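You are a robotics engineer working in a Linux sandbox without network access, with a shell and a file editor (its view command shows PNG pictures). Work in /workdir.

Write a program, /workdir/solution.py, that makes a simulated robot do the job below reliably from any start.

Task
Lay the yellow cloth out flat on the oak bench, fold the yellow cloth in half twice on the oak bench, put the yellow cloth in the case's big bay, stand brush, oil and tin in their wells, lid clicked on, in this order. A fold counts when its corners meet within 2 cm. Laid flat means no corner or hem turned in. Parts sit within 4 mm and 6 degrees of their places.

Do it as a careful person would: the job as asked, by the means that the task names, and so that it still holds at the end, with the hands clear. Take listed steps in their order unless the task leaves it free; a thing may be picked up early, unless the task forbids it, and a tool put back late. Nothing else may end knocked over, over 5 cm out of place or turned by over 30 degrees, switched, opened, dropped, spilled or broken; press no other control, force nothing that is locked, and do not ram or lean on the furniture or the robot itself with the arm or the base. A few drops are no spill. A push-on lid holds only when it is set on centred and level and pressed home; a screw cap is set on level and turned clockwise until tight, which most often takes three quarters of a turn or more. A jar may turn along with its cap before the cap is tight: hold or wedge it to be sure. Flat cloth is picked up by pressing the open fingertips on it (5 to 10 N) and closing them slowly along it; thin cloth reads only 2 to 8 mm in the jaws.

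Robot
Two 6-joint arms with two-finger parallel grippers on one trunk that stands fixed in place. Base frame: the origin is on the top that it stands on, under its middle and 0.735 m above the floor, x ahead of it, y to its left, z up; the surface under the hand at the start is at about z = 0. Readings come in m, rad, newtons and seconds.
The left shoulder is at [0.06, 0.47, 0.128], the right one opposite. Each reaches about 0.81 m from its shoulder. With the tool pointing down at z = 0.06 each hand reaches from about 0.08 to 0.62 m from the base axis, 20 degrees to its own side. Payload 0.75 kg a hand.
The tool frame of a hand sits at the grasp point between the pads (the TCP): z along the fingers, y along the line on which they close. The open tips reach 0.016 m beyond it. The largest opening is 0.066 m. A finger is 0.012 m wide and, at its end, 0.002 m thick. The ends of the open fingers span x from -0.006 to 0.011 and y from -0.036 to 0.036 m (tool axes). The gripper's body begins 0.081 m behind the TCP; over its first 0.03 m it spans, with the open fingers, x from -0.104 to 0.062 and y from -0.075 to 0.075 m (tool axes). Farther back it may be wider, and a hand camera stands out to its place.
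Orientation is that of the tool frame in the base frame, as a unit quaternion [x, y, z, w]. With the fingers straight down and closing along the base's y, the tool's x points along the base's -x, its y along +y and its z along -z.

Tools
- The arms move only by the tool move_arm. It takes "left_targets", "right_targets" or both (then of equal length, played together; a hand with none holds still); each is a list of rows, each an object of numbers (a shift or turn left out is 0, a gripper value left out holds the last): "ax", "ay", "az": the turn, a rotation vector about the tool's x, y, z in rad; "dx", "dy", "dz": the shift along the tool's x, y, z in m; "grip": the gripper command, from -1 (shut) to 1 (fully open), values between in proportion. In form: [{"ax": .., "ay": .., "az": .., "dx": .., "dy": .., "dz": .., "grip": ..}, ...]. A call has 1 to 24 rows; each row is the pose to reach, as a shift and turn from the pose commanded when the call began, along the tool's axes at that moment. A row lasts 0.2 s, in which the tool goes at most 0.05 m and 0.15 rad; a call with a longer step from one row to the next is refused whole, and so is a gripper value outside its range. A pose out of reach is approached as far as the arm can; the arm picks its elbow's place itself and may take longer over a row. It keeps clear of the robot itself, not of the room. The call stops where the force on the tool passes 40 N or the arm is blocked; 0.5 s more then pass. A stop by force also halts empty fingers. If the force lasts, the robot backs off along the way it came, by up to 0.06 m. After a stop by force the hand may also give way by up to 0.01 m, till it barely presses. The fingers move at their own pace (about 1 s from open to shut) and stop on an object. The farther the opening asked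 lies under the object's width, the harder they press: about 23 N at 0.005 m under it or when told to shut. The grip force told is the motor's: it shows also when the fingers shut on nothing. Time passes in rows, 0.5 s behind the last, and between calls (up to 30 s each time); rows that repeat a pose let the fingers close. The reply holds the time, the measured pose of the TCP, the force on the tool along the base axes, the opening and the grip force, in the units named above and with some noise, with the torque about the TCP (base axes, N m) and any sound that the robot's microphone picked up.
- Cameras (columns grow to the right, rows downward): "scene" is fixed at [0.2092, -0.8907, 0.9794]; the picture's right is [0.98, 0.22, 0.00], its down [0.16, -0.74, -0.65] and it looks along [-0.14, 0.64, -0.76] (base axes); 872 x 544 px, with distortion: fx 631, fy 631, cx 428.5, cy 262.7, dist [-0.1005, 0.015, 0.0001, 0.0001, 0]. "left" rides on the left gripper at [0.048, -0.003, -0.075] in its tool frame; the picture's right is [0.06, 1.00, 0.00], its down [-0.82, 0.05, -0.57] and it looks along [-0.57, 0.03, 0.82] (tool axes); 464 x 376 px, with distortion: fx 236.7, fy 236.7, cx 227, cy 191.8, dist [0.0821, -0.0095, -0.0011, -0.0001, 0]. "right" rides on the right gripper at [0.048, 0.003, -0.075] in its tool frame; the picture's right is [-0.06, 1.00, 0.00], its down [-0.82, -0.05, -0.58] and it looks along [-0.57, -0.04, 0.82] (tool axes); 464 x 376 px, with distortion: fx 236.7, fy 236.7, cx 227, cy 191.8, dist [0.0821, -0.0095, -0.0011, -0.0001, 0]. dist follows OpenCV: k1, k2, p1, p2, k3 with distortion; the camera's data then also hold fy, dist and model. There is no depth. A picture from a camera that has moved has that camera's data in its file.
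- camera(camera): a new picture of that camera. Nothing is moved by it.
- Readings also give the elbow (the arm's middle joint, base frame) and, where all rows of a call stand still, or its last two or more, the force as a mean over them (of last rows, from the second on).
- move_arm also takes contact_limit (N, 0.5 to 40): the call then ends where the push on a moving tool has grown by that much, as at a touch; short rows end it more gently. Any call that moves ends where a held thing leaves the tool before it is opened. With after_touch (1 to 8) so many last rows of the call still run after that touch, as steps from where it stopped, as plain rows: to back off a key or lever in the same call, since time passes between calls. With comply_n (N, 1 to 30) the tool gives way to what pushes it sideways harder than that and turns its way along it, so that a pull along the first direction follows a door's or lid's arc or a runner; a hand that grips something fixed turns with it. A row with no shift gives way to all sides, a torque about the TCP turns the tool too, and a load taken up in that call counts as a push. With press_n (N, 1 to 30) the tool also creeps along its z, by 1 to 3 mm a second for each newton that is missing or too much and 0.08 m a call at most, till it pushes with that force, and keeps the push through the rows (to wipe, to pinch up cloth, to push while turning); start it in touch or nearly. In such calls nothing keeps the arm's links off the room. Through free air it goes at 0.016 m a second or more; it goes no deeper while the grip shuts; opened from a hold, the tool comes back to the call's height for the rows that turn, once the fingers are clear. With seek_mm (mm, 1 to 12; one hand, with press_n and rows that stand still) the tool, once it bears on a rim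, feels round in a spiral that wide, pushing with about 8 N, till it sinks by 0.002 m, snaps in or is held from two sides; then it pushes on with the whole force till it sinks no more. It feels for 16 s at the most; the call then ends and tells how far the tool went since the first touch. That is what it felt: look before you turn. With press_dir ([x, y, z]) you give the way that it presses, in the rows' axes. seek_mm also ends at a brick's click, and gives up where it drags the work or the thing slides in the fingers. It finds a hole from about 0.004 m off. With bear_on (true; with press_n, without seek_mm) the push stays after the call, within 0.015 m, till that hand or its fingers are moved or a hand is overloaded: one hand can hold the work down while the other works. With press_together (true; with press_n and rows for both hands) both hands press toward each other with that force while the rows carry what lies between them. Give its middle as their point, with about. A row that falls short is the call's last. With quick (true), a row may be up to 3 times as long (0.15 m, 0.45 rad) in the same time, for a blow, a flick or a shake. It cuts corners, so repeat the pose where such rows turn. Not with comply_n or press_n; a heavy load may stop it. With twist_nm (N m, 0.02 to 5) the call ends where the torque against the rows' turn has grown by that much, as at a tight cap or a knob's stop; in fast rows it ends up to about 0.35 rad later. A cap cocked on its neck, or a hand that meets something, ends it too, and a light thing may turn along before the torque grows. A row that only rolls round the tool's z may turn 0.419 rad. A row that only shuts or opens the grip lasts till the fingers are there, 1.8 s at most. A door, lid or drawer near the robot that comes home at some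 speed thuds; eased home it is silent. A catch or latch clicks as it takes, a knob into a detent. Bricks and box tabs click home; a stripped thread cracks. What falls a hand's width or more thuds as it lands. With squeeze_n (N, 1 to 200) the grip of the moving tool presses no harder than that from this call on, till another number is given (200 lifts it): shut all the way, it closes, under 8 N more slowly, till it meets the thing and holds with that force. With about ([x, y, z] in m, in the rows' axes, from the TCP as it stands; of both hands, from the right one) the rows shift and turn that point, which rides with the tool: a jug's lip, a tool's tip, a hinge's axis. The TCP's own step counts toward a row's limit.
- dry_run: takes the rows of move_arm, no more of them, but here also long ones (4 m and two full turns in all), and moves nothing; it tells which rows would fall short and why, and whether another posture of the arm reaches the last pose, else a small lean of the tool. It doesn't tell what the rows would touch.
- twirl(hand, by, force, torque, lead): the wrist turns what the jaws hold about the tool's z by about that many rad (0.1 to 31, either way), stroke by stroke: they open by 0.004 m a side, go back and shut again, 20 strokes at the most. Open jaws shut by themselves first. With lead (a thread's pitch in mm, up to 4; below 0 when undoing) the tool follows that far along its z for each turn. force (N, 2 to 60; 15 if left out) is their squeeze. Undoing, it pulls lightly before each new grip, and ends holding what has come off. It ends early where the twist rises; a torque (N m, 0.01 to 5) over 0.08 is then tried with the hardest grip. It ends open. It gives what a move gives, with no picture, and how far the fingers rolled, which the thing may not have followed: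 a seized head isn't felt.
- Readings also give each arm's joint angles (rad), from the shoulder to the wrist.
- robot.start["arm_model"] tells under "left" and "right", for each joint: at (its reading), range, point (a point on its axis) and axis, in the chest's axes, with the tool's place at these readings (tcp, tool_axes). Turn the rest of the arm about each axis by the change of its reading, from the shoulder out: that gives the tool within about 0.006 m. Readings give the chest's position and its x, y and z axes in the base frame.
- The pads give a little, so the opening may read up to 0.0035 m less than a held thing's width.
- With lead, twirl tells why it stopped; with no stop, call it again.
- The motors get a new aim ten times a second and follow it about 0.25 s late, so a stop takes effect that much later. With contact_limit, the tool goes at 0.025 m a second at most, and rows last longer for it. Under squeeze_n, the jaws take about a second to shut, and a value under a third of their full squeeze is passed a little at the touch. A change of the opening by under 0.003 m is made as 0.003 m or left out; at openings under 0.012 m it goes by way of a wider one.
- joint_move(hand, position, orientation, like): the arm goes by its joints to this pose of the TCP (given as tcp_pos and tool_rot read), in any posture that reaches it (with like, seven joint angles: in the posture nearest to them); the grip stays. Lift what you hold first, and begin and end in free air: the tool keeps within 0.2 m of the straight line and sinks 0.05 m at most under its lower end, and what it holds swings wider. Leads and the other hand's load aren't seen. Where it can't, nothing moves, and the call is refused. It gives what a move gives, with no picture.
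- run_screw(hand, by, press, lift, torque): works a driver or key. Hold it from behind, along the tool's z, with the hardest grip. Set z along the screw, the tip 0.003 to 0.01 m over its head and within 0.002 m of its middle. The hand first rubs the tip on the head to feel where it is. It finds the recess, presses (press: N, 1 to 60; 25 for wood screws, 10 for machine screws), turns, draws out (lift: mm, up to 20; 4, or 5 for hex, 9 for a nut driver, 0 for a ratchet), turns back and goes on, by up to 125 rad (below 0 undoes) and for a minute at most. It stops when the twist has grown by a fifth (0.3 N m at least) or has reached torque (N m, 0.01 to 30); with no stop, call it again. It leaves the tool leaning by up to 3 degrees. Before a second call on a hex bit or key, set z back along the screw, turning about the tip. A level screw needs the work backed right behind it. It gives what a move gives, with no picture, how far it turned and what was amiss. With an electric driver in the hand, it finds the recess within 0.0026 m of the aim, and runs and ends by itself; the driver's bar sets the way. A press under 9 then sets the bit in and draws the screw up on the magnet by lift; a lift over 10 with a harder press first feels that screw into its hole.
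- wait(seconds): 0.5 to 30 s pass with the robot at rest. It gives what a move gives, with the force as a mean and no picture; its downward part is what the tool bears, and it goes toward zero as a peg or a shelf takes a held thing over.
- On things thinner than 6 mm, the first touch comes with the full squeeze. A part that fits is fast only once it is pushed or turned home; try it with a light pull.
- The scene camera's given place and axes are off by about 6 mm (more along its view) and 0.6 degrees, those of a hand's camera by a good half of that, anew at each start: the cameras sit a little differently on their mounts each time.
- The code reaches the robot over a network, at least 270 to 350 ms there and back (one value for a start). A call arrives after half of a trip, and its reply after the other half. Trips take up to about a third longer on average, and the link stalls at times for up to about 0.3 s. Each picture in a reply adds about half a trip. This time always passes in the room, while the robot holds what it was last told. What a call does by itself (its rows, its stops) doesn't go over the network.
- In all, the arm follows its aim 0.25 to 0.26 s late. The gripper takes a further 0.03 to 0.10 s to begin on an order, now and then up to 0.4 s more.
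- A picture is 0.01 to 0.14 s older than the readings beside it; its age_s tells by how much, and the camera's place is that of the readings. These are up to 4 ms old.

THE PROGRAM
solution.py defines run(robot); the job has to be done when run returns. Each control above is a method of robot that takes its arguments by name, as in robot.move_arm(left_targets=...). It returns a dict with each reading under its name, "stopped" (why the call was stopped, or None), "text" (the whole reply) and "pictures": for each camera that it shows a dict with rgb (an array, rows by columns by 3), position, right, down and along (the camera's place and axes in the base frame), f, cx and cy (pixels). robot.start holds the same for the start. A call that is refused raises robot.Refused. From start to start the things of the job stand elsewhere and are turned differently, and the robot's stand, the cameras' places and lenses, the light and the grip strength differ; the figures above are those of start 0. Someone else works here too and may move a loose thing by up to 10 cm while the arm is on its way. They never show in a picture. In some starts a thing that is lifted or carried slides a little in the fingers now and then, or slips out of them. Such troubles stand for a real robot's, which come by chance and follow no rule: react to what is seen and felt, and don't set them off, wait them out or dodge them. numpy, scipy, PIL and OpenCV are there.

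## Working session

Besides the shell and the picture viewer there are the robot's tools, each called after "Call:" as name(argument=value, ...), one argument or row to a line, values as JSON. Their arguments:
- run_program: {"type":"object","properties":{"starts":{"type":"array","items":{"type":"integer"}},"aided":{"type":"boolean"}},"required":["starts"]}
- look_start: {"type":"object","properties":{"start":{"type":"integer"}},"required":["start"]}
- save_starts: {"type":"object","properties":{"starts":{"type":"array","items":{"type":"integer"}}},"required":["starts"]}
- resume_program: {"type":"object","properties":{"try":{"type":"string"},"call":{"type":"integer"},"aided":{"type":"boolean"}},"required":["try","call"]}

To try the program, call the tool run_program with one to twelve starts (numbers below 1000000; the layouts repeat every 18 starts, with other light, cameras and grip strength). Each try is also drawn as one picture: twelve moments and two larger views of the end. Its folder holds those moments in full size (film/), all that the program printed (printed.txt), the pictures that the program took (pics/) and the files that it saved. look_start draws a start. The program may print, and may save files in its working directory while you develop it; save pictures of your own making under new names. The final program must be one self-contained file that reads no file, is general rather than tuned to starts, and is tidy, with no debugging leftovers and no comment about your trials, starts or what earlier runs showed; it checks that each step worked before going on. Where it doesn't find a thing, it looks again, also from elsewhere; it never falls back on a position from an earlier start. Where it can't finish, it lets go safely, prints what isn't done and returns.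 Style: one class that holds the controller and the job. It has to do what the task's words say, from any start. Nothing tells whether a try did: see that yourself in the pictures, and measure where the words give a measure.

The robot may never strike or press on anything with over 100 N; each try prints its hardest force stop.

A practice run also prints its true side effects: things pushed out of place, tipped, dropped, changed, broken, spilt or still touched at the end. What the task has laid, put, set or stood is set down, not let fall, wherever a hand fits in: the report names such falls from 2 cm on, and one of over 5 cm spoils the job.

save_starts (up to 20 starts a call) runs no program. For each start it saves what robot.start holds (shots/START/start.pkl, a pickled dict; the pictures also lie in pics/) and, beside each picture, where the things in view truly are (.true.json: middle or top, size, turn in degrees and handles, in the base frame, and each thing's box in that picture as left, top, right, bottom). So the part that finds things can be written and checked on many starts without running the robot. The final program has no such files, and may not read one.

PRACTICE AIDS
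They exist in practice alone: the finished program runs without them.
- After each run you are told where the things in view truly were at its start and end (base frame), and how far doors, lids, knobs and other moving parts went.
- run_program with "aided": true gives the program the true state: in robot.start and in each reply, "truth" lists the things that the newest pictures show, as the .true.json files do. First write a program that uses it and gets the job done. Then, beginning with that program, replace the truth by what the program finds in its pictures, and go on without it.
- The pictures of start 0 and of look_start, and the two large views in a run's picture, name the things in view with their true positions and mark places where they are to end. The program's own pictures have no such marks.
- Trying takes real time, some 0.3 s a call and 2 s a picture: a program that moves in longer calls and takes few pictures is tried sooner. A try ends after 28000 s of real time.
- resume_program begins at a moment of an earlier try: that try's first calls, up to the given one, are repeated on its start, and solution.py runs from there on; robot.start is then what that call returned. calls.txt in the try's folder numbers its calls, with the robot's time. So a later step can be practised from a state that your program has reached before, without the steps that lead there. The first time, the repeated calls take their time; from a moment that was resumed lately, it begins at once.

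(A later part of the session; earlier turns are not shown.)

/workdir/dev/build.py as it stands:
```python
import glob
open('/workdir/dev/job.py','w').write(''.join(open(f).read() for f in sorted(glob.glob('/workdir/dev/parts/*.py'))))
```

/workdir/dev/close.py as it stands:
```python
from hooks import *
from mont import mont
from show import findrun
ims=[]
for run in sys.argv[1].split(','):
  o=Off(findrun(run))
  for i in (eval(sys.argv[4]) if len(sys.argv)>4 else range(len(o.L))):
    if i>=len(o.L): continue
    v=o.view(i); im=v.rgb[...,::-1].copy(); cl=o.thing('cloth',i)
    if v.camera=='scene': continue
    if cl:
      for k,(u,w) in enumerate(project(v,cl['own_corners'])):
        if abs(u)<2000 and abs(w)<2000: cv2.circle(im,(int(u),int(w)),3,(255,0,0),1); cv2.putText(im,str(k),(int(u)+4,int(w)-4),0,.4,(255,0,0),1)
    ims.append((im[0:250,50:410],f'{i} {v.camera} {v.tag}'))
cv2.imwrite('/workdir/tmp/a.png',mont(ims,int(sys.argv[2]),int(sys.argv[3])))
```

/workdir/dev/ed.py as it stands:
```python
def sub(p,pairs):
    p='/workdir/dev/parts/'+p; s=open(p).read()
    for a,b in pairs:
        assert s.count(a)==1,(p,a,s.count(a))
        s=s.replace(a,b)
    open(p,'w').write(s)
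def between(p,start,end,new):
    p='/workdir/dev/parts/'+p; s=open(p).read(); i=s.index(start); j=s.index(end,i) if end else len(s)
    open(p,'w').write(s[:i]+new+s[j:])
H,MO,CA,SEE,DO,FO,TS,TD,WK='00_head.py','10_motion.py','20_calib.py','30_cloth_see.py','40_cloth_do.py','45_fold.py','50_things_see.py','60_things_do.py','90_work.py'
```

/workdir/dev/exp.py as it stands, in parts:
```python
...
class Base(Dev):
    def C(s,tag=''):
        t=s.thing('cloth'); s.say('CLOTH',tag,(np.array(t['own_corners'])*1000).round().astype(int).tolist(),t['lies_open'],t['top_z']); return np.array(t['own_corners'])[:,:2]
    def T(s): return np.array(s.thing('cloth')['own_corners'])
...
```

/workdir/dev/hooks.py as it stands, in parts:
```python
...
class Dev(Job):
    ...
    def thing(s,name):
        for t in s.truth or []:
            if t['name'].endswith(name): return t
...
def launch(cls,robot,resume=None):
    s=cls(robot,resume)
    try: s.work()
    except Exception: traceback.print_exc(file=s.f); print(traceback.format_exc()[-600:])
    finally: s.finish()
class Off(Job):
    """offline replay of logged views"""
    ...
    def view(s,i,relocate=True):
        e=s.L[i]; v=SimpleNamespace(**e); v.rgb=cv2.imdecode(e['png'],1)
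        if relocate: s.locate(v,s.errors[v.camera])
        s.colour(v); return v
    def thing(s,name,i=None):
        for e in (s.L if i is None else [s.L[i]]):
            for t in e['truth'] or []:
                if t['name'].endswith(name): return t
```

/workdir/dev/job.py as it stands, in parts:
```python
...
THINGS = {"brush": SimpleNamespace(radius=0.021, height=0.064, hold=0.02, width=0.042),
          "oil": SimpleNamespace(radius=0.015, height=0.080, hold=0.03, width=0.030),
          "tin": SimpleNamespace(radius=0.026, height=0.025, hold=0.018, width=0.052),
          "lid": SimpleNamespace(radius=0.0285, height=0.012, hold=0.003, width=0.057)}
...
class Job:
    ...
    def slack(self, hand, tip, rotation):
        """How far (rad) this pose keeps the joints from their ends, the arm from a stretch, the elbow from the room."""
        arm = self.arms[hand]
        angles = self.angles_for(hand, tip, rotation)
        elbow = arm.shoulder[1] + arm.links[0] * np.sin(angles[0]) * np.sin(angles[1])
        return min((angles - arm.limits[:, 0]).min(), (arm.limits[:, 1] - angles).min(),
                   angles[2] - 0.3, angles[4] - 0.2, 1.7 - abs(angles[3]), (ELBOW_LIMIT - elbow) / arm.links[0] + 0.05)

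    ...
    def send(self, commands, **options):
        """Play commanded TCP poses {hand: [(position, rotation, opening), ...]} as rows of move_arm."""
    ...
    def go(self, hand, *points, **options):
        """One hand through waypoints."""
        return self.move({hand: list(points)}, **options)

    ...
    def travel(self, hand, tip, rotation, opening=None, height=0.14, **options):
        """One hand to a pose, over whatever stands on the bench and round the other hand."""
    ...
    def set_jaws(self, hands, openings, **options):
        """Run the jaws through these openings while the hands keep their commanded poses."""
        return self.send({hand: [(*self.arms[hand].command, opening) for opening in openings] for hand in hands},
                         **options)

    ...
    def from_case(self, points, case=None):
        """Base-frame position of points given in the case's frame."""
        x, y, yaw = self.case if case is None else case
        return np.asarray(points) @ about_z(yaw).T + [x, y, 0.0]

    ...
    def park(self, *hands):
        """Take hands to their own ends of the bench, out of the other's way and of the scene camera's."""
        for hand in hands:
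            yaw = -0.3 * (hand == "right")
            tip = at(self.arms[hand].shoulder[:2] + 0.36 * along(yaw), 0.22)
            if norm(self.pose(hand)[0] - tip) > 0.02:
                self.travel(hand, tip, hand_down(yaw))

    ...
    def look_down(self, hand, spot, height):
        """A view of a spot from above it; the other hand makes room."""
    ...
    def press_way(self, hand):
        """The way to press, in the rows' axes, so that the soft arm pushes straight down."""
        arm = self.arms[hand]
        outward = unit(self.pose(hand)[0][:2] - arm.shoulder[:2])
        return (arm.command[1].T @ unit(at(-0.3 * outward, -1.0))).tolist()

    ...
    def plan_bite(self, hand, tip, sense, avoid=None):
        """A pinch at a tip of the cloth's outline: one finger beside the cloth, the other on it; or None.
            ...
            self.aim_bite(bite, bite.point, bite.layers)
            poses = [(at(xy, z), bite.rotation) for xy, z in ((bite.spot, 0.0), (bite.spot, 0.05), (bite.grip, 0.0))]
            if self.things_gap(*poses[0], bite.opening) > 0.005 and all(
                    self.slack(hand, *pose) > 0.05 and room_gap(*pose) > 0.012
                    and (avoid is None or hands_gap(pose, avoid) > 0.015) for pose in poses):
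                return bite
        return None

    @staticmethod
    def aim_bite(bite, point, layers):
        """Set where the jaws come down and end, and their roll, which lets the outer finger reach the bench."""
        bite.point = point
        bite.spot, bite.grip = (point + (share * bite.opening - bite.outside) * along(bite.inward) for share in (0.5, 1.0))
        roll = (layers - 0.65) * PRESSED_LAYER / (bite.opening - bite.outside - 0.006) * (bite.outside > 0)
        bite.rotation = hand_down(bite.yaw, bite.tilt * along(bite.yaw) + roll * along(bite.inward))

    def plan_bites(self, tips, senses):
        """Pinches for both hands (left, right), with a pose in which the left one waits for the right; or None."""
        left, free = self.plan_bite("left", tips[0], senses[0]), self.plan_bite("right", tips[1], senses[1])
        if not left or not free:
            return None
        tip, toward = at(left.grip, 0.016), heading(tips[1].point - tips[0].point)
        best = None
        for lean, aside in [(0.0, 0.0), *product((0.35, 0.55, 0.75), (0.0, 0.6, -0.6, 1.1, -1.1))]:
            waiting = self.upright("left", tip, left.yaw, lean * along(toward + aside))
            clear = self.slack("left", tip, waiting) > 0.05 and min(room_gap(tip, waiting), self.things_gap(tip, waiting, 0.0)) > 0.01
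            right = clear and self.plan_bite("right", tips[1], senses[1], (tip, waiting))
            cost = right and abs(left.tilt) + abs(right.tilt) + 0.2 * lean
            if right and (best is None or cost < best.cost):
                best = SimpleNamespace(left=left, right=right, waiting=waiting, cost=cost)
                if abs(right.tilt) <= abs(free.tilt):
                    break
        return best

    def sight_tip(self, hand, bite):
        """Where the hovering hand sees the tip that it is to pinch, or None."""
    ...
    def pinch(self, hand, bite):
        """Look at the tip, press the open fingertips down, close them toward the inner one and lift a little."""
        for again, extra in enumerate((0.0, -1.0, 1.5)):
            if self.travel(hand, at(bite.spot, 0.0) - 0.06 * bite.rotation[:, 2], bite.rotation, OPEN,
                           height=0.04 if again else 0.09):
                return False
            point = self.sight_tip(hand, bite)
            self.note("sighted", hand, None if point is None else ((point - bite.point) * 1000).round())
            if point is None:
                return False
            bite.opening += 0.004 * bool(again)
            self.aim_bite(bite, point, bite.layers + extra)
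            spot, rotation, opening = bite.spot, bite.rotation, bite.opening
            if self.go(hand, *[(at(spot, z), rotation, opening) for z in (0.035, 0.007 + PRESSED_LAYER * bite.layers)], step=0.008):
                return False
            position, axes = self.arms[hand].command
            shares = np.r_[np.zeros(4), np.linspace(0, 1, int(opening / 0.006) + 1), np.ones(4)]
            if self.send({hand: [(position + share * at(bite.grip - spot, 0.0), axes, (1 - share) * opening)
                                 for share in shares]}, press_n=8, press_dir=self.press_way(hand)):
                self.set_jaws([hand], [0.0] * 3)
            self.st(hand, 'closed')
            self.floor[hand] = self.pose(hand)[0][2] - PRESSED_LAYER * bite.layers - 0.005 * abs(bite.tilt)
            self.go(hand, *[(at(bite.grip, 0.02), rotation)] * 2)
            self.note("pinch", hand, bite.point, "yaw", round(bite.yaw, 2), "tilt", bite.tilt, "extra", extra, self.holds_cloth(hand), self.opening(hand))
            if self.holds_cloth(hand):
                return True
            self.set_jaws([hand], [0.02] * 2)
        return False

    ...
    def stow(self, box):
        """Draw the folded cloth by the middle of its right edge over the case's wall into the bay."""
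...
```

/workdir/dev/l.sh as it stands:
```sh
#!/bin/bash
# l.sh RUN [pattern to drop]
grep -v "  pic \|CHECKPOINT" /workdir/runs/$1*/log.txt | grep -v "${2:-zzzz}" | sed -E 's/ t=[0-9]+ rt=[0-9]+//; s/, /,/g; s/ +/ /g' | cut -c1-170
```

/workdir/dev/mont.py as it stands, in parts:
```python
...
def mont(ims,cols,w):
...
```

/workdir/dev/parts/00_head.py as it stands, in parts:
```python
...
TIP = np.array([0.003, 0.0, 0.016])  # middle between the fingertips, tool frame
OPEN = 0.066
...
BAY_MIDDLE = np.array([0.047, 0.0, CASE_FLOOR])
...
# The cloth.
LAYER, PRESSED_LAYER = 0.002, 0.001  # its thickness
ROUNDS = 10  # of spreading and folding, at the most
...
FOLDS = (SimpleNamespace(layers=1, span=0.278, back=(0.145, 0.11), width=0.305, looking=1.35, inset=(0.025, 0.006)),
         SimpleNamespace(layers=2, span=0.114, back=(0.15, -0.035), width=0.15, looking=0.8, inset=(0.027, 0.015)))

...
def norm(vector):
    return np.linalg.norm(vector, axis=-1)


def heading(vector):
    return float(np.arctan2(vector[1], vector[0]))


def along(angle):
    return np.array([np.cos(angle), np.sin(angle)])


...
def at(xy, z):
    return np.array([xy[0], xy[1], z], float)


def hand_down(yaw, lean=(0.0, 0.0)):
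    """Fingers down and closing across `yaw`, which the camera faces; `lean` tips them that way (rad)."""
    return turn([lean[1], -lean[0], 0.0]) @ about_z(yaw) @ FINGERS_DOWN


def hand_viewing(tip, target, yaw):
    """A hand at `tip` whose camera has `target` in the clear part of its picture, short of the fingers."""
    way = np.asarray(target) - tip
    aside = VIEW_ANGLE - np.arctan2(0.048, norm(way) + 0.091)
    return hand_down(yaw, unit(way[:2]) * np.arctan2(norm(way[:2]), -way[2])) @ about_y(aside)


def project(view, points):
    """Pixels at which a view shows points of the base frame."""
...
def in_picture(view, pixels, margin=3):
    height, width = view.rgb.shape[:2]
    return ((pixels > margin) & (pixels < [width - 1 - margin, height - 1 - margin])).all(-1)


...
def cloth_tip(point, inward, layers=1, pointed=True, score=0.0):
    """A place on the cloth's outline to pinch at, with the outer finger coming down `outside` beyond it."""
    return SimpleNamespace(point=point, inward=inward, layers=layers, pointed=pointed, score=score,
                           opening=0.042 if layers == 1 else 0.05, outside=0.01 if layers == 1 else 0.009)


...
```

View /workdir/tmp/a.png

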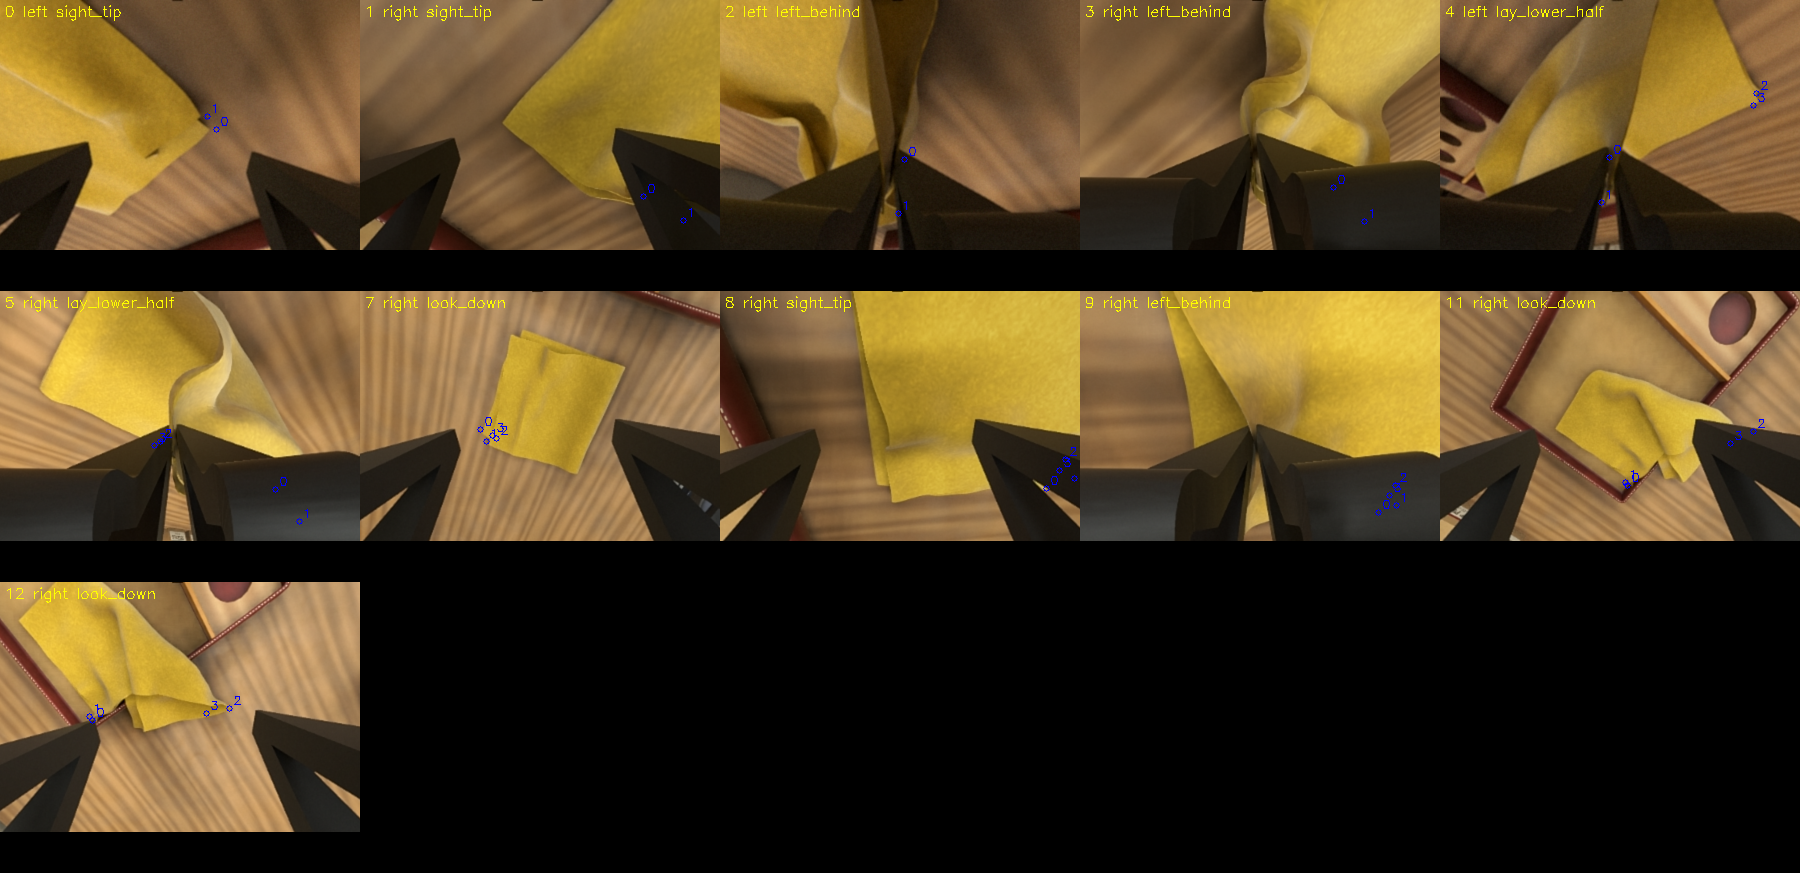

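```bash
cd /workdir/dev
python3 - <<'E'
from ed import *
sub(H,[('inset=(0.027, 0.015)','inset=(0.042, 0.015)')])
E
cat >> exp4.py <<'E'
    def watch(s,target,tip=(.37,.0,.07),hand='left'):
        tip=np.array(tip); best=max(((min(s.slack(hand,tip,R),.3)-.1*abs(d),R) for d in (0,.3,-.3,.6,-.6) for R in [hand_viewing(tip,np.array(target),heading(np.array(target)-tip)+np.pi+d)]),key=lambda e:e[0])
        best2=max(((min(s.slack(hand,tip,R),.3)-.1*abs(d),R) for d in (0,.3,-.3,.6,-.6) for R in [hand_viewing(tip,np.array(target),heading(np.array(target)-tip)+d)]),key=lambda e:e[0])
        R=best2[1] if best2[0]>0.03 else best[1]
        s.travel(hand,tip,R,OPEN,height=.1)
    def roll_pinch(s,hand,b,h,cap=0.015,force=8,stages=((0,.0),(0,.3),(.3,.6),(.6,1.)),eye='left'):
        s.travel(hand, at(b.spot, 0.06), b.rotation, OPEN, height=0.09)
        s.aim_bite(b, s.sight_tip(hand,b), b.layers); w=b.opening
        def P(share):
            roll=h/np.clip((1-share)*w,cap,w-b.outside-.006)
            return at(b.spot+share*(b.grip-b.spot),0), hand_down(b.yaw,b.tilt*along(b.yaw)+roll*along(b.inward))
        s.go(hand, *[(at(b.spot, z), P(0)[1], w) for z in (0.035, 0.011)], step=0.008)
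        for a,e in stages:
            position, axes = s.arms[hand].command; t0,R0=P(a)
            shares=np.r_[np.zeros(4*(a==0)),np.linspace(a,e,int((e-a)*w/.006)+2)[1:],np.ones(4*(e==1))]
            rows=[(position+(t-R@TIP)-(t0-R0@TIP),R@R0.T@axes,(1-k)*w) for k in shares for t,R in [P(k)]]
            s.send({hand:rows},press_n=force,press_dir=s.press_way(hand),**({'bear_on':True} if e<1 else {}))
            s.st(hand,f'stage {e}'); eye and s.pic(eye,f'{e}'); s.pic(hand,f'{e}')
        s.go(hand,(at(b.grip,0.02),b.rotation),(at(b.grip+0.01*along(b.inward),0.055),b.rotation),step=0.012); s.st(hand,'up'); s.C('up'); eye and s.pic(eye,'up'); s.pic(hand,'up')
E
cat > ../solution.py <<'E'
import sys; sys.path.insert(0,'/workdir/dev')
from exp4 import *
class Exp(N):
    def work(s):
        box=SimpleNamespace(corners=np.array([[.322,-.108],[.16,-.108]]))
        far,near=box.corners; inward=heading(far-near)+np.pi/2
        b=s.plan_bite('right',cloth_tip((far+near)/2,inward,layers=4,pointed=False),-1); b.opening=.056
        s.park('right'); s.watch(at(b.grip,0),tip=(.375,-.02,.06))
        s.roll_pinch('right',b,.004)
def run(robot): launch(Exp,robot,'/workdir/runs/046_start13/ck_152.pkl')
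E
python3 build.py; python3 t12.py 13; grep -v "pic\|! \['" ../tmp/log.txt | cut -c1-160 | grep -i "tight\|error\|Trace\|END"; grep "closed\|sighted" ../runs/046*/log.txt | tail -2
```

```text
[153 t=5 rt=1] tight way left -0.29 [0.4191 0.4699 0.2344] [ 0.375 -0.02   0.06 ] [ 0.4865 -0.0281  0.074  -0.2995] [ 0.001   0.1819  1.3242 -0.0363  1.5993 -0.
[153 t=5 rt=1] TIGHT travel 0.486 -0.028 -0.3
[171 t=26 rt=1] END
[154 t=339 rt=230] sighted right [ 0. -1.]
[156 t=346 rt=252] closed right [ 0.2437 -0.0716  0.0057] off [ 1.2 20.4 -5.3] F [-2.9, -9.1, 9.7] open 0.0048 7.8
```

```bash
cd /workdir; sed -i "s/        s.park('right'); s.watch.*/        s.park('left')/; s/b,.004)/b,.004,eye=None)/" solution.py; cd dev; python3 t12.py 13; grep -v "pic\|! \['" ../tmp/log.txt | cut -c1-160 | grep -i "tight\|error\|Trace\|END"
```

```text
[164 t=16 rt=0] END
```

Call:
resume_program(
  try="046_start13",
  call=152,
  aided=true,
)

```text
start 13: the program ran to its end; ended at 356 s after 13 calls; force stops 0; side effects: care cloth is still touched; picture: runs/047_start13/film.png
truly, at the start (base frame, m): yellow cloth middle [0.238, 0.033, 0.016], its own corners [[0.206, 0.069, 0.001], [0.161, -0.026, 0.001], [0.299, -0.038, 0.001], [0.265, 0.174, 0.002]], 30% lying open; oak bench top [0.225, 0.035, 0.0], turned -90.0 degrees; small wax tin middle [-0.005, 0.255, 0.013], turned 74.0 degrees; small oil bottle middle [0.24, 0.317, 0.04], turned -78.0 degrees; round polish brush middle [0.412, 0.261, 0.032], turned -137.0 degrees; small wax tin lid middle [0.277, 0.457, 0.006], turned 69.0 degrees; small carton of corners middle [0.59, -0.481, 0.025], turned -86.0 degrees; small carton of zip pulls middle [0.59, -0.403, 0.029], turned -90.0 degrees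; small carton of sliders middle [0.59, -0.325, 0.033], turned -93.0 degrees; care case middle [0.24, -0.29, 0.016], turned -90.0 degrees; small carton of toggles middle [0.59, 0.331, 0.025], turned -85.0 degrees; small carton of clasps middle [0.59, 0.409, 0.029], turned -93.0 degrees
truly, at the end (base frame, m): yellow cloth middle [0.248, -0.012, 0.013], its own corners [[0.338, 0.046, 0.001], [0.324, 0.052, 0.009], [0.312, 0.06, 0.001], [0.319, 0.049, 0.004]], 23% lying open; oak bench top [0.225, 0.035, 0.0], turned -90.0 degrees; case's big bay top [0.287, -0.29, 0.005], turned -90.0 degrees; small wax tin middle [-0.005, 0.255, 0.013], turned 74.0 degrees; small oil bottle middle [0.24, 0.317, 0.04], turned -78.0 degrees; round polish brush middle [0.412, 0.261, 0.032], turned -137.0 degrees; small wax tin lid middle [0.277, 0.457, 0.006], turned 69.0 degrees; care case middle [0.24, -0.29, 0.016], turned -90.0 degrees; small carton of strap ends middle [0.59, 0.487, 0.033], turned -91.0 degrees; small carton of clasps middle [0.59, 0.409, 0.029], turned -93.0 degrees; small carton of key rings middle [0.59, 0.565, 0.025], turned -86.0 degrees; small carton of toggles middle [0.59, 0.331, 0.025], turned -85.0 degrees; small carton of sliders middle [0.59, -0.325, 0.033], turned -93.0 degrees
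```

```bash
cd /workdir; dev/l.sh 047; cd dev; python3 close.py 047_start13 3 520
```

```text
[156] stage 0.0 right [ 0.2406 -0.0895 0.0067] off [-0.4 -0.5 -4.3] F [1.3,2.0,17.2] open 0.056 0.6
[158] stage 0.3 right [ 0.2411 -0.0903 0.0055] off [ 0.1 -1.3 -5.5] F [-3.7,-13.6,9.9] open 0.04 2.7
[160] stage 0.6 right [ 0.2424 -0.077 0.0059] off [ 1.4 12. -5.1] F [0.5,-3.3,15.7] open 0.0207 3.7
[162] stage 1.0 right [ 0.2448 -0.0651 0.0055] off [ 3.8 23.9 -5.5] F [-1.0,-4.7,11.4] open 0.0043 9.8
[164] up right [ 0.2385 -0.0573 0.0375] off [ -2.5 -6.3 -17.5] F [-0.3,-1.5,-4.9] open 0.0027 3.7
[164] CLOTH up [[338,46,1],[324,52,9],[312,60,1],[319,49,4]] 0.23 0.064
[165] END
```

View /workdir/tmp/a.png

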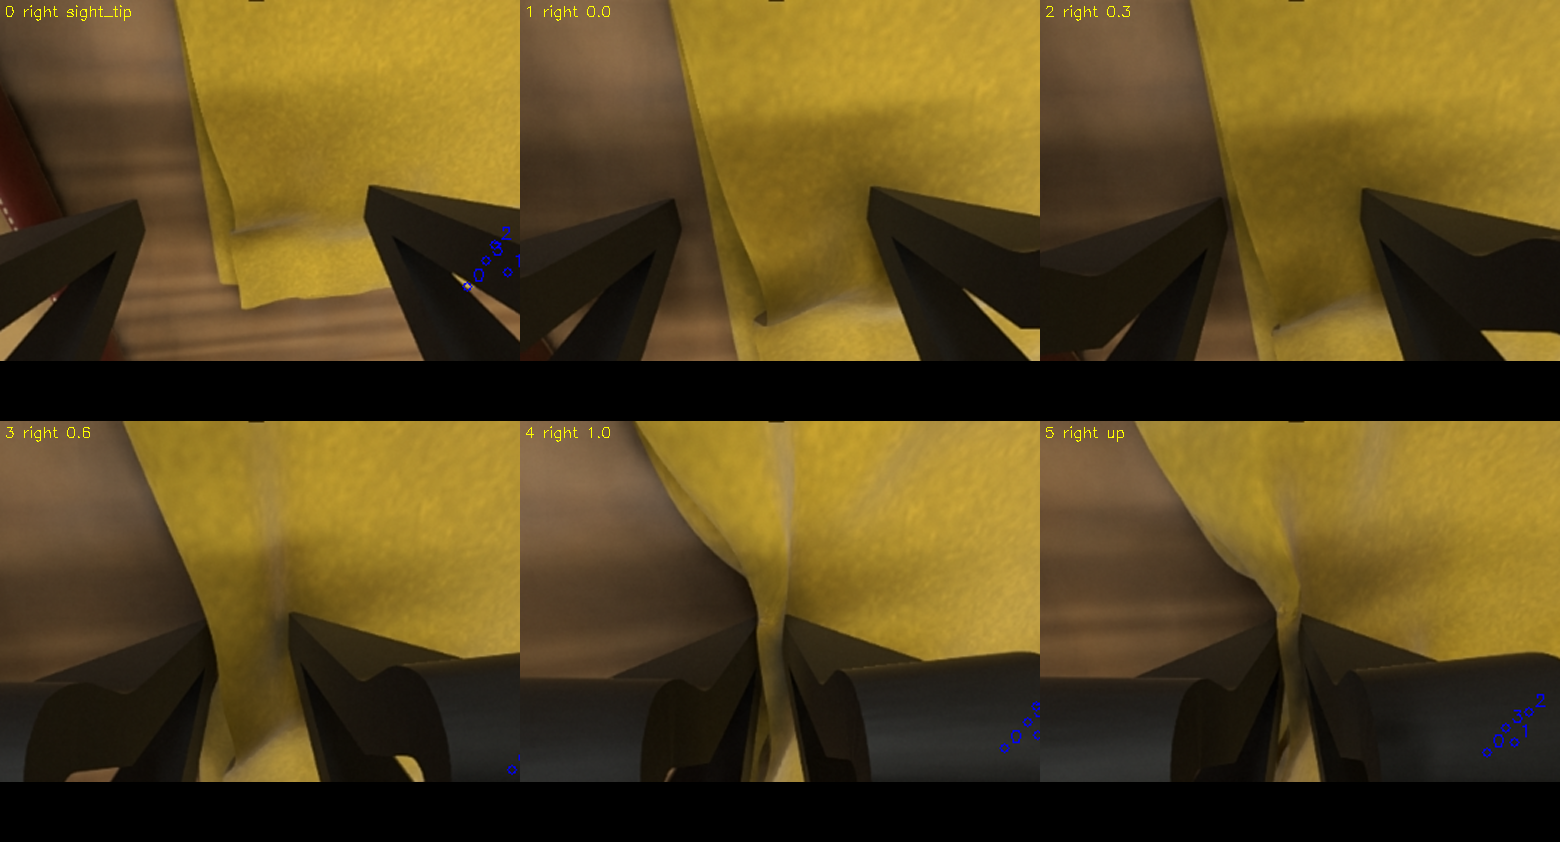

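```bash
cd /workdir/dev; python3 - <<'E'
from ed import *
between(DO,'    @staticmethod\n    def aim_bite','    def plan_bites','''    @staticmethod
    def aim_bite(bite, point, layers):
        """Set where the jaws come down and end, and how they roll as they close, so that the outer finger scrapes the bench."""
        bite.point = point
        bite.spot, bite.grip = (point + (share * bite.opening - bite.outside) * along(bite.inward) for share in (0.5, 1.0))
        bite.openings = np.linspace(bite.opening, 0, int(bite.opening / 0.006) + 1)
        rolls = (layers - 0.7) * PRESSED_LAYER / np.clip(bite.openings, 0.015, bite.opening - bite.outside - 0.006)
        bite.rotations = [hand_down(bite.yaw, bite.tilt * along(bite.yaw) + roll * (bite.outside > 0) * along(bite.inward))
                          for roll in rolls]
        bite.rotation = bite.rotations[0]

''')
between(DO,'            position, axes = self.arms[hand].command\n            shares','                self.set_jaws([hand], [0.0] * 3)','''            position, axes = self.arms[hand].command
            rows = [(position + at((opening - now) / 2 * along(bite.inward), 0.0) - (turned - rotation) @ TIP,
                     turned @ rotation.T @ axes, now) for turned, now in zip(bite.rotations, bite.openings)]
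            if self.send({hand: rows[:1] * 4 + rows + rows[-1:] * 5}, press_n=8, press_dir=self.press_way(hand)):
''')
sub(H,[('LAYER, PRESSED_LAYER = 0.002, 0.001 ','LAYER, PRESSED_LAYER = 0.002, 0.00115 '),
('opening=0.042 if layers == 1 else 0.05,','opening={1: 0.042, 2: 0.05, 4: 0.056}[layers],')])
E
cat > ../solution.py <<'E'
import sys; sys.path.insert(0,'/workdir/dev')
from exp4 import *
class Exp(N):
    def work(s):
        box=SimpleNamespace(corners=np.array([[.322,-.108],[.16,-.108]]))
        s.stow(box)
        s.look_down('right',s.from_case(BAY_MIDDLE)[:2],.2)
def run(robot): launch(Exp,robot,'/workdir/runs/046_start13/ck_152.pkl')
E
python3 build.py; python3 t12.py 13; grep -v "pic\|! \['" ../tmp/log.txt | cut -c1-160 | grep -i "tight\|error\|Trace\|END"
```

```text
[164 t=27 rt=0] END
```

Call:
resume_program(
  try="046_start13",
  call=152,
  aided=true,
)

```text
start 13: the program ran to its end; ended at 365 s after 13 calls; force stops 0; side effects: none; picture: runs/048_start13/film.png
truly, at the start (base frame, m): yellow cloth middle [0.238, 0.033, 0.016], its own corners [[0.206, 0.069, 0.001], [0.161, -0.026, 0.001], [0.299, -0.038, 0.001], [0.265, 0.174, 0.002]], 30% lying open; oak bench top [0.225, 0.035, 0.0], turned -90.0 degrees; small wax tin middle [-0.005, 0.255, 0.013], turned 74.0 degrees; small oil bottle middle [0.24, 0.317, 0.04], turned -78.0 degrees; round polish brush middle [0.412, 0.261, 0.032], turned -137.0 degrees; small wax tin lid middle [0.277, 0.457, 0.006], turned 69.0 degrees; small carton of corners middle [0.59, -0.481, 0.025], turned -86.0 degrees; small carton of zip pulls middle [0.59, -0.403, 0.029], turned -90.0 degrees; small carton of sliders middle [0.59, -0.325, 0.033], turned -93.0 degrees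; care case middle [0.24, -0.29, 0.016], turned -90.0 degrees; small carton of toggles middle [0.59, 0.331, 0.025], turned -85.0 degrees; small carton of clasps middle [0.59, 0.409, 0.029], turned -93.0 degrees
truly, at the end (base frame, m): yellow cloth middle [0.288, -0.281, 0.009], its own corners [[0.374, -0.214, 0.006], [0.367, -0.207, 0.018], [0.341, -0.197, 0.006], [0.351, -0.214, 0.007]], 27% lying open; case's big bay top [0.287, -0.29, 0.005], turned -90.0 degrees; small wax tin middle [-0.005, 0.255, 0.013], turned 74.0 degrees; small oil bottle middle [0.24, 0.317, 0.04], turned -78.0 degrees; round polish brush middle [0.412, 0.261, 0.032], turned -137.0 degrees; small wax tin lid middle [0.277, 0.457, 0.006], turned 69.0 degrees; care case middle [0.24, -0.29, 0.016], turned -90.0 degrees; small carton of strap ends middle [0.59, 0.487, 0.033], turned -91.0 degrees; small carton of clasps middle [0.59, 0.409, 0.029], turned -93.0 degrees; small carton of key rings middle [0.59, 0.565, 0.025], turned -86.0 degrees; small carton of toggles middle [0.59, 0.331, 0.025], turned -85.0 degrees; small carton of sliders middle [0.59, -0.325, 0.033], turned -93.0 degrees; small carton of zip pulls middle [0.59, -0.403, 0.029], turned -90.0 degrees
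```

```bash
cd /workdir; dev/l.sh 048
```

```text
[154] sighted right [0. 0.]
[156] closed right [ 0.2444 -0.064 0.0055] off [ 3.4 25. -6.1] F [-1.6,-4.6,11.6] open 0.0022 32.8
[157] pinch right [ 0.241 -0.108] yaw 0.0 tilt 0.0 extra 0.0 True 0.0022
[158] CLOTH raised [[340,44,1],[326,51,9],[314,49,1],[320,45,4]] 0.22 0.075
[158] GAPS raised [(0,1,17),(0,2,26),(0,3,20),(1,2,14),(1,3,9),(2,3,7)]
[159] left behind right 1.0 0.0
[161] CLOTH in [[374,-214,6],[367,-207,18],[341,-197,6],[351,-214,8]] 0.25 0.052
[161] GAPS in [(0,1,15),(0,2,37),(0,3,23),(1,2,30),(1,3,20),(2,3,19)]
[163] CLOTH bay [[374,-214,6],[367,-207,18],[341,-197,6],[351,-214,7]] 0.27 0.038
[163] GAPS bay [(0,1,15),(0,2,37),(0,3,23),(1,2,30),(1,3,20),(2,3,19)]
[165] END
```

View /workdir/runs/048_start13/film.png

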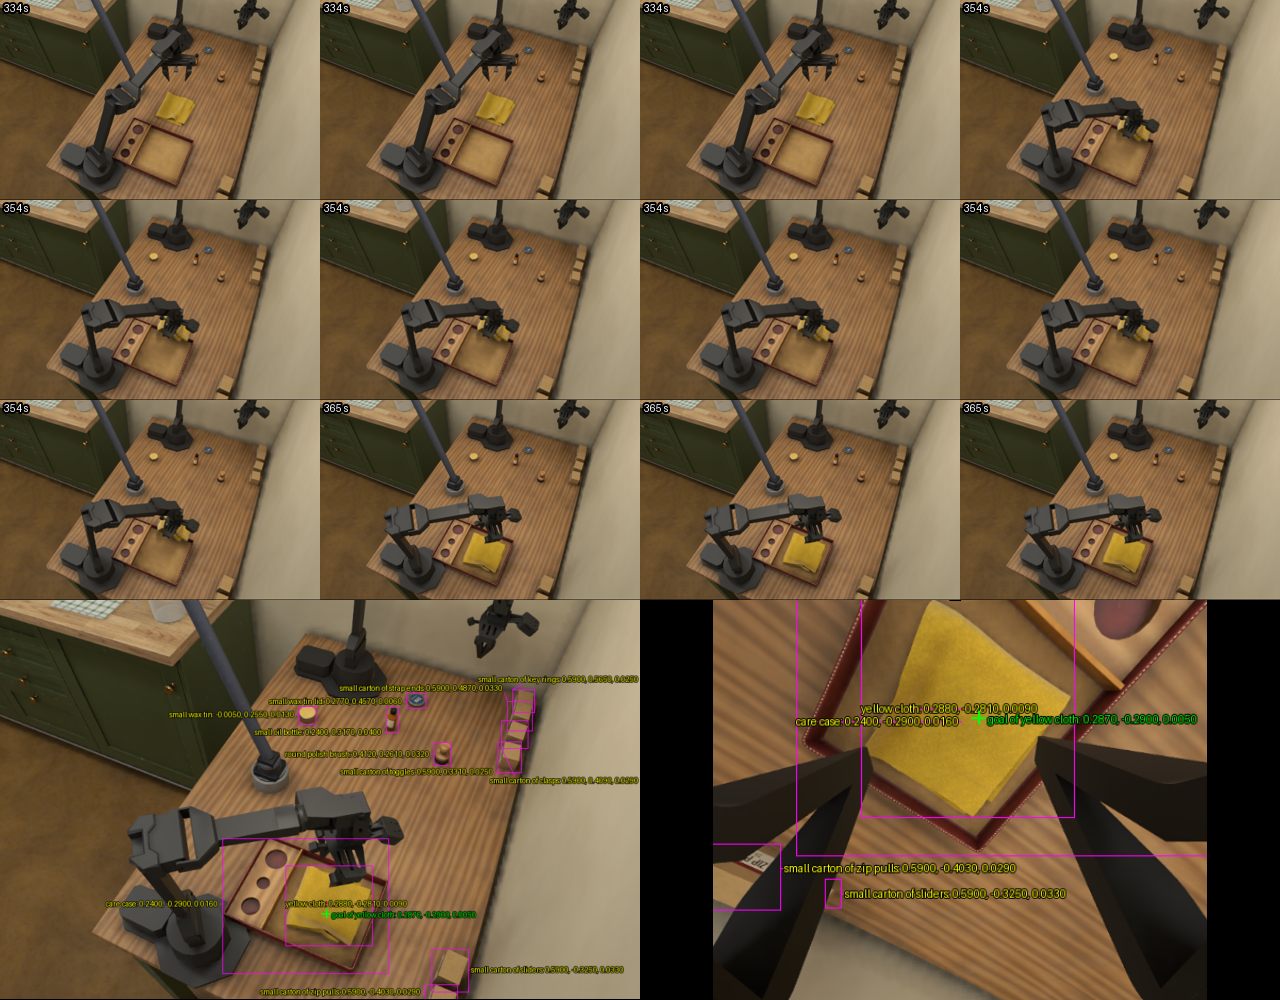

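```bash
cd /workdir/dev
cat > crops.py <<'E'
from hooks import *
from mont import mont
import glob
FULL={'brush':'brush','oil':'bottle','tin':'wax tin','lid':'lid'}
rows=[]
for name in THINGS:
    for run in sys.argv[1].split(','):
        o=Off(run); c=[]
        for i,e in enumerate(o.L):
            t=o.thing(FULL[name],i)
            if not t or e['camera']=='scene': continue
            v=SimpleNamespace(**e); v.rgb=np.zeros((376,464)); p=np.array(t['centre']); px=project(v,p)
            if in_picture(v,px,25) and px[1]<230 and (p-v.pos)@v.rot[:,2]>0.05: c.append((norm(p-v.pos),i,p))
        c.sort(key=lambda e:e[0])
        for d,i,p in ([c[0],c[len(c)*2//3]] if c else []):
            v=o.view(i); u,w=project(v,p); r=int(0.06/d*237)
            im=cv2.getRectSubPix(v.rgb,(2*r,2*r),(float(u),float(w)))[...,::-1]
            rows.append((cv2.resize(im,(180,180),interpolation=cv2.INTER_CUBIC),f'{run[9:]}:{i} {d:.2f}'))
cv2.imwrite('/workdir/tmp/a.png',mont(rows,8,180))
E
cat mont.py | head -20; python3 crops.py 032_start0,032_start1,032_start5,032_start6
```

```text
import sys,pickle,cv2,numpy as np
def mont(ims,cols,w):
    out=[]
    h=int(w*376/464)
    for im,t in ims:
        s=min(w/im.shape[1],h/im.shape[0]); r=cv2.resize(im,None,fx=s,fy=s,interpolation=cv2.INTER_AREA if s<1 else cv2.INTER_CUBIC)
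        c=np.zeros((h,w,3),np.uint8); c[:min(h,r.shape[0]),:min(w,r.shape[1])]=r[:h,:w]
        cv2.putText(c,t,(4,16),0,0.5,(0,255,255),1); out.append(c)
    while len(out)%cols: out.append(np.zeros_like(out[0]))
    return np.vstack([np.hstack(out[i:i+cols]) for i in range(0,len(out),cols)])
def proj(p,X):
    d=np.array(X)-p['position']; x=d@p['right']/(d@p['along']); y=d@p['down']/(d@p['along'])
    return p['f']*x+p['cx'],p['f']*y+p['cy']
if __name__=='__main__':
    L=pickle.load(open(sys.argv[1]+'/log.pkl','rb'))['log']
    idx=eval(sys.argv[2]) if len(sys.argv)>2 and sys.argv[2]!='all' else range(len(L))
    cols=int(sys.argv[3]) if len(sys.argv)>3 else 4; w=int(sys.argv[4]) if len(sys.argv)>4 else 400
    ims=[]
    for i in idx:
        if i>=len(L): break
```

View /workdir/tmp/a.png

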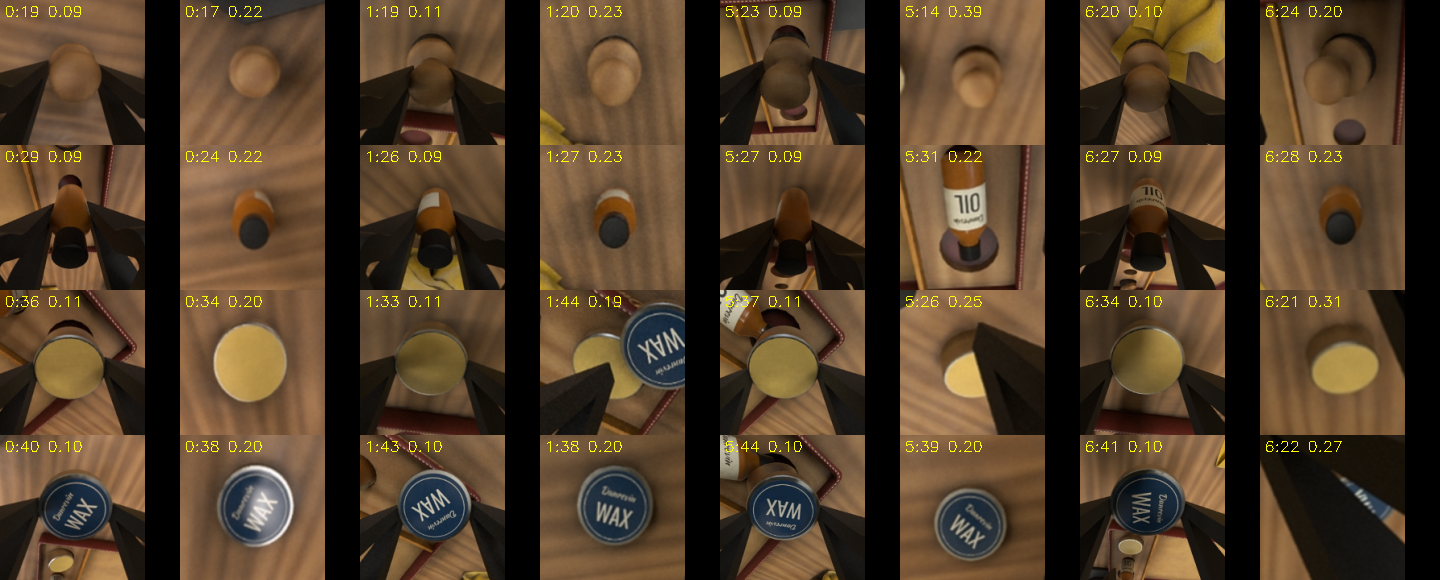

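```bash
cd /workdir; for k in 0 6; do echo == $k; sed -E 's/ t=[0-9]+ rt=[0-9]+//; s/, /,/g; s/ +/ /g' runs/032_start$k/log.txt | grep -v " pic \|CHECK" | awk '/rim right/{f=1} f' | grep "TRUE.*goal\|rim\| in \|seek\|pressed\|!" | sed -E 's/TRUE ([a-z]+) \[[^]]*\]/\1/; s/right \[[^]]*\]//; s/array//' | cut -c1-130 | head -42; done
```

```text
== 0
[89] rim  off [ 0.4 0.2 -0.8] F [-3.6,-4.5,-1.5] open 0.0398 16.7
[89] brush tilt 1 model-true [ 2.1 -1.4 3.2] ('true-goal',([-1.7, 1.8,16. ]))
[90] ! ["right hand out of reach,approached as far as the arm can: row 3 (row 3: the arm would meet the robot's body; short by 0.0
[90] in  off [0.4 0.8 4.8] F [0.8,-1.6,7.8] open 0.0398 17.1
[90] brush tilt 2 model-true [ 2.2 -0.8 3.8] ('true-goal',([-1.7, 1.8,12. ]))
[91] ! ["right hand out of reach,approached as far as the arm can: row 1,2,3 (row 1: the arm would meet the robot's body; short by
[91] seek  off [-0.3 -0.1 3.3] F [0.9,-1.8,3.4] open 0.0398 17.1
[91] brush tilt 7 model-true [ 1.5 -0.7 6.3] ('true-goal',([-1.7, 0.8, 8. ]))
[92] ! ["right hand out of reach,approached as far as the arm can: row 1 (row 1: the arm would meet the robot's body; short by 0.0
[92] pressed  off [-0.3 -0.2 3.2] F [-0.3,-2.1,3.6] open 0.0398 17.2
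[92] brush tilt 7 model-true [ 1.5 -0.8 6.2] ('true-goal',([-1.7, 0.8, 8. ]))
[94] brush tilt 13 model-true [ 2.2 2.8 63.3] ('true-goal',([-1.7,-2.2, 4. ]))
[131] oil tilt 0 model-true [ 1.9 0. -2.1] ('true-goal',([-1.6, 1.8,50. ]))
[133] rim  off [-0.1 -0.2 -0.2] F [-0.4,2.0,3.1] open 0.0286 17.8
[133] oil tilt 0 model-true [ 1.5 -0.9 -2.2] ('true-goal',([-1.6, 0.8,22. ]))
[134] in  off [-0.1 0.1 0.7] F [0.6,-0.7,3.6] open 0.0286 18.5
[134] oil tilt 0 model-true [ 1.5 -0.6 -2.3] ('true-goal',([-1.6, 0.8,14. ]))
[135] pressed  off [ 0.1 0.2 -5.4] F [2.5,1.2,4.3] open 0.0286 18.3
[135] oil tilt 1 model-true [ 1.8 -0.3 -2.4] ('true-goal',([-1.6, 0.8, 8. ]))
[137] oil tilt 0 model-true [-0.4 -3.7 67.5] ('true-goal',([-1.6, 0.8, 1. ]))
[171] tin tilt 0 model-true [ 2.5 -0.1 -1.9] ('true-goal',([-2.5,-0.2,48. ]))
[174] rim  off [-0.4 -0.1 -0.2] F [1.0,-0.2,3.9] open 0.0508 18.1
[174] tin tilt 0 model-true [ 2.1 -0.8 -1.2] ('true-goal',([-2.5, 0.8,21. ]))
[175] in  off [-0.9 0.5 1.1] F [2.1,0.6,7.1] open 0.0508 17.6
[175] tin tilt 0 model-true [ 1.6 -0.1 -1.9] ('true-goal',([-2.5, 0.8,14. ]))
[176] pressed  off [-0.9 0.6 0.7] F [1.2,0.5,7.1] open 0.0508 17.8
[176] tin tilt 1 model-true [ 2.6 -0. -1.3] ('true-goal',([-3.5, 0.8,13. ]))
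[178] tin tilt 16 model-true [-0.1 -2.3 29.1] ('true-goal',([-2.5, 0.8, 1. ]))
[193] ! ['stops so far: 1,the hardest at 40 N','stopped in row 17 (right hand): the force on the tool passed its limit at 40 N (th
[195] ! ['stops so far: 2,the hardest at 44 N','stopped in row 12 (left hand): the force on the tool passed its limit at 44 N (the
[196] ! ['stops so far: 2,the hardest at 44 N']
[197] ! ['stops so far: 2,the hardest at 44 N']
[198] ! ['stops so far: 2,the hardest at 44 N']
[199] ! ['stops so far: 2,the hardest at 44 N']
[200] ! ['stops so far: 2,the hardest at 44 N']
[202] ! ['stops so far: 2,the hardest at 44 N']
[203] ! ['stops so far: 2,the hardest at 44 N']
[204] ! ['stops so far: 2,the hardest at 44 N']
[205] ! ['stops so far: 2,the hardest at 44 N']
[207] ! ['stops so far: 2,the hardest at 44 N']
[208] ! ['stops so far: 2,the hardest at 44 N']
[209] ! ['stops so far: 2,the hardest at 44 N']
== 6
[85] rim  off [ 0.2 -0.2 -0.2] F [1.3,2.3,5.0] open 0.026 19.9
[85] brush tilt 6 model-true [-0.5 3.3 -0.2] ('true-goal',([ 1.,-3.,20.]))
[86] ! ["right hand out of reach,approached as far as the arm can: row 2 (row 2: the arm would meet the robot's body; short by 0.0
[86] in  off [ 0.1 -0.2 8.4] F [-1.2,2.4,4.7] open 0.026 20.6
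[86] brush tilt 6 model-true [-0.6 3.3 0.4] ('true-goal',([ 1.,-3.,19.]))
[87] ! ["right hand out of reach,approached as far as the arm can: row 1,2,3 (row 1: the arm would meet the robot's body; short by
[87] seek  off [-0.2 -1. 5.3] F [0.9,0.0,3.7] open 0.026 20.3
[87] brush tilt 7 model-true [-0. 2.4 0.4] ('true-goal',([ 0.,-3.,16.]))
[88] ! ["right hand out of reach,approached as far as the arm can: row 1 (row 1: the arm would meet the robot's body; short by 0.0
[88] pressed  off [-0.3 -1.1 5.2] F [-0.2,1.1,3.1] open 0.026 19.9
[88] brush tilt 7 model-true [-0.1 2.3 0.3] ('true-goal',([ 0.,-3.,16.]))
[90] brush tilt 20 model-true [-8.8 -2.7 48.8] ('true-goal',([ 9.,-1.,-2.]))
[129] oil tilt 0 model-true [-4.9 0.9 1.7] ('true-goal',([ 6.3,-0. ,46. ]))
[131] rim  off [ 0.5 -0.1 0.1] F [1.0,0.2,3.8] open 0.0286 19.5
[131] oil tilt 0 model-true [-3.7 -0. 2.1] ('true-goal',([ 4.3,-0. ,18. ]))
[132] in  off [0.2 1.6 1.1] F [0.3,0.0,3.9] open 0.0286 20.0
[132] oil tilt 0 model-true [-4. 0.7 1.1] ('true-goal',([ 4.3, 1. ,11. ]))
[133] pressed  off [-0.4 -0.1 -8.9] F [-1.0,0.1,13.3] open 0.0286 19.8
[133] oil tilt 0 model-true [-3.5 1. 1.1] ('true-goal',([ 3.3,-1. , 1. ]))
[135] oil tilt 0 model-true [-5. -2. 63.1] ('true-goal',([ 3.3,-1. , 1. ]))
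[169] tin tilt 0 model-true [-4.5 0.8 1.6] ('true-goal',([ 4.6,-2. ,45. ]))
[173] rim  off [ 0.7 -0. -0.7] F [1.2,2.7,0.8] open 0.0506 19.8
[173] tin tilt 0 model-true [-4. 1. 1.3] ('true-goal',([ 4.6,-1. ,18. ]))
[174] in  off [0.4 0.9 1.7] F [0.4,0.9,4.1] open 0.0506 19.8
[174] tin tilt 0 model-true [-3.3 0.9 0.7] ('true-goal',([ 3.6,-0. ,12. ]))
[175] pressed  off [ 0.2 0.3 -8.1] F [1.7,3.8,4.9] open 0.0506 19.8
[175] tin tilt 0 model-true [-3.4 1.5 0.9] ('true-goal',([ 3.6,-1. , 2. ]))
[177] tin tilt 0 model-true [-5.7 -3.4 18.5] ('true-goal',([ 3.6,-1. , 1. ]))
[190] ! ['left hand out of reach,approached as far as the arm can: row 16 (row 16: the arm would meet the other arm; short by 0.01
[192] ! ['left hand out of reach,approached as far as the arm can: row 2 (row 2: the arm would meet the other arm; short by 0.004 
[193] ! ['heard: thud']
[194] ! ['left hand out of reach,approached as far as the arm can: row 1 (row 1: the arm would meet the other arm; short by 0.009 
[209] lid tilt 180 model-true [-4. 0.5 1.5] ('true-goal',([ 3.6,-1. ,36. ]))
[213] rim  off [-0.3 -1.1 -0.9] F [2.4,2.7,-4.6] open 0.0561 19.8
[213] lid tilt 180 model-true [-3.9 0.9 1.1] ('true-goal',([ 3.6,-2. ,10. ]))
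[214] in  off [0.7 2.1 4.8] F [0.1,-1.9,14.8] open 0.0561 20.2
[214] lid tilt 180 model-true [-2.9 1.1 -0.2] ('true-goal',([3.6,1. ,8. ]))
[215] ! ['the right tool went since the first touch: [-0.0016,-0.0045,-0.0052]','stopped in row 3 (right hand): it sank and bears 
[215] seek  off [-0.7 -1.8 -0.7] F [-1.1,-3.2,4.2] open 0.0561 20.2
[215] lid tilt 180 model-true [-3.3 0.2 -6.7] ('true-goal',([ 2.6,-2. , 9. ]))
[216] pressed  off [ 0.8 1.3 -16.2] F [1.1,3.4,23.1] open 0.0521 18.2
[216] lid tilt 180 model-true [ -2.8 2.5 -21.2] ('true-goal',([ 3.6,-1. , 8. ]))
```

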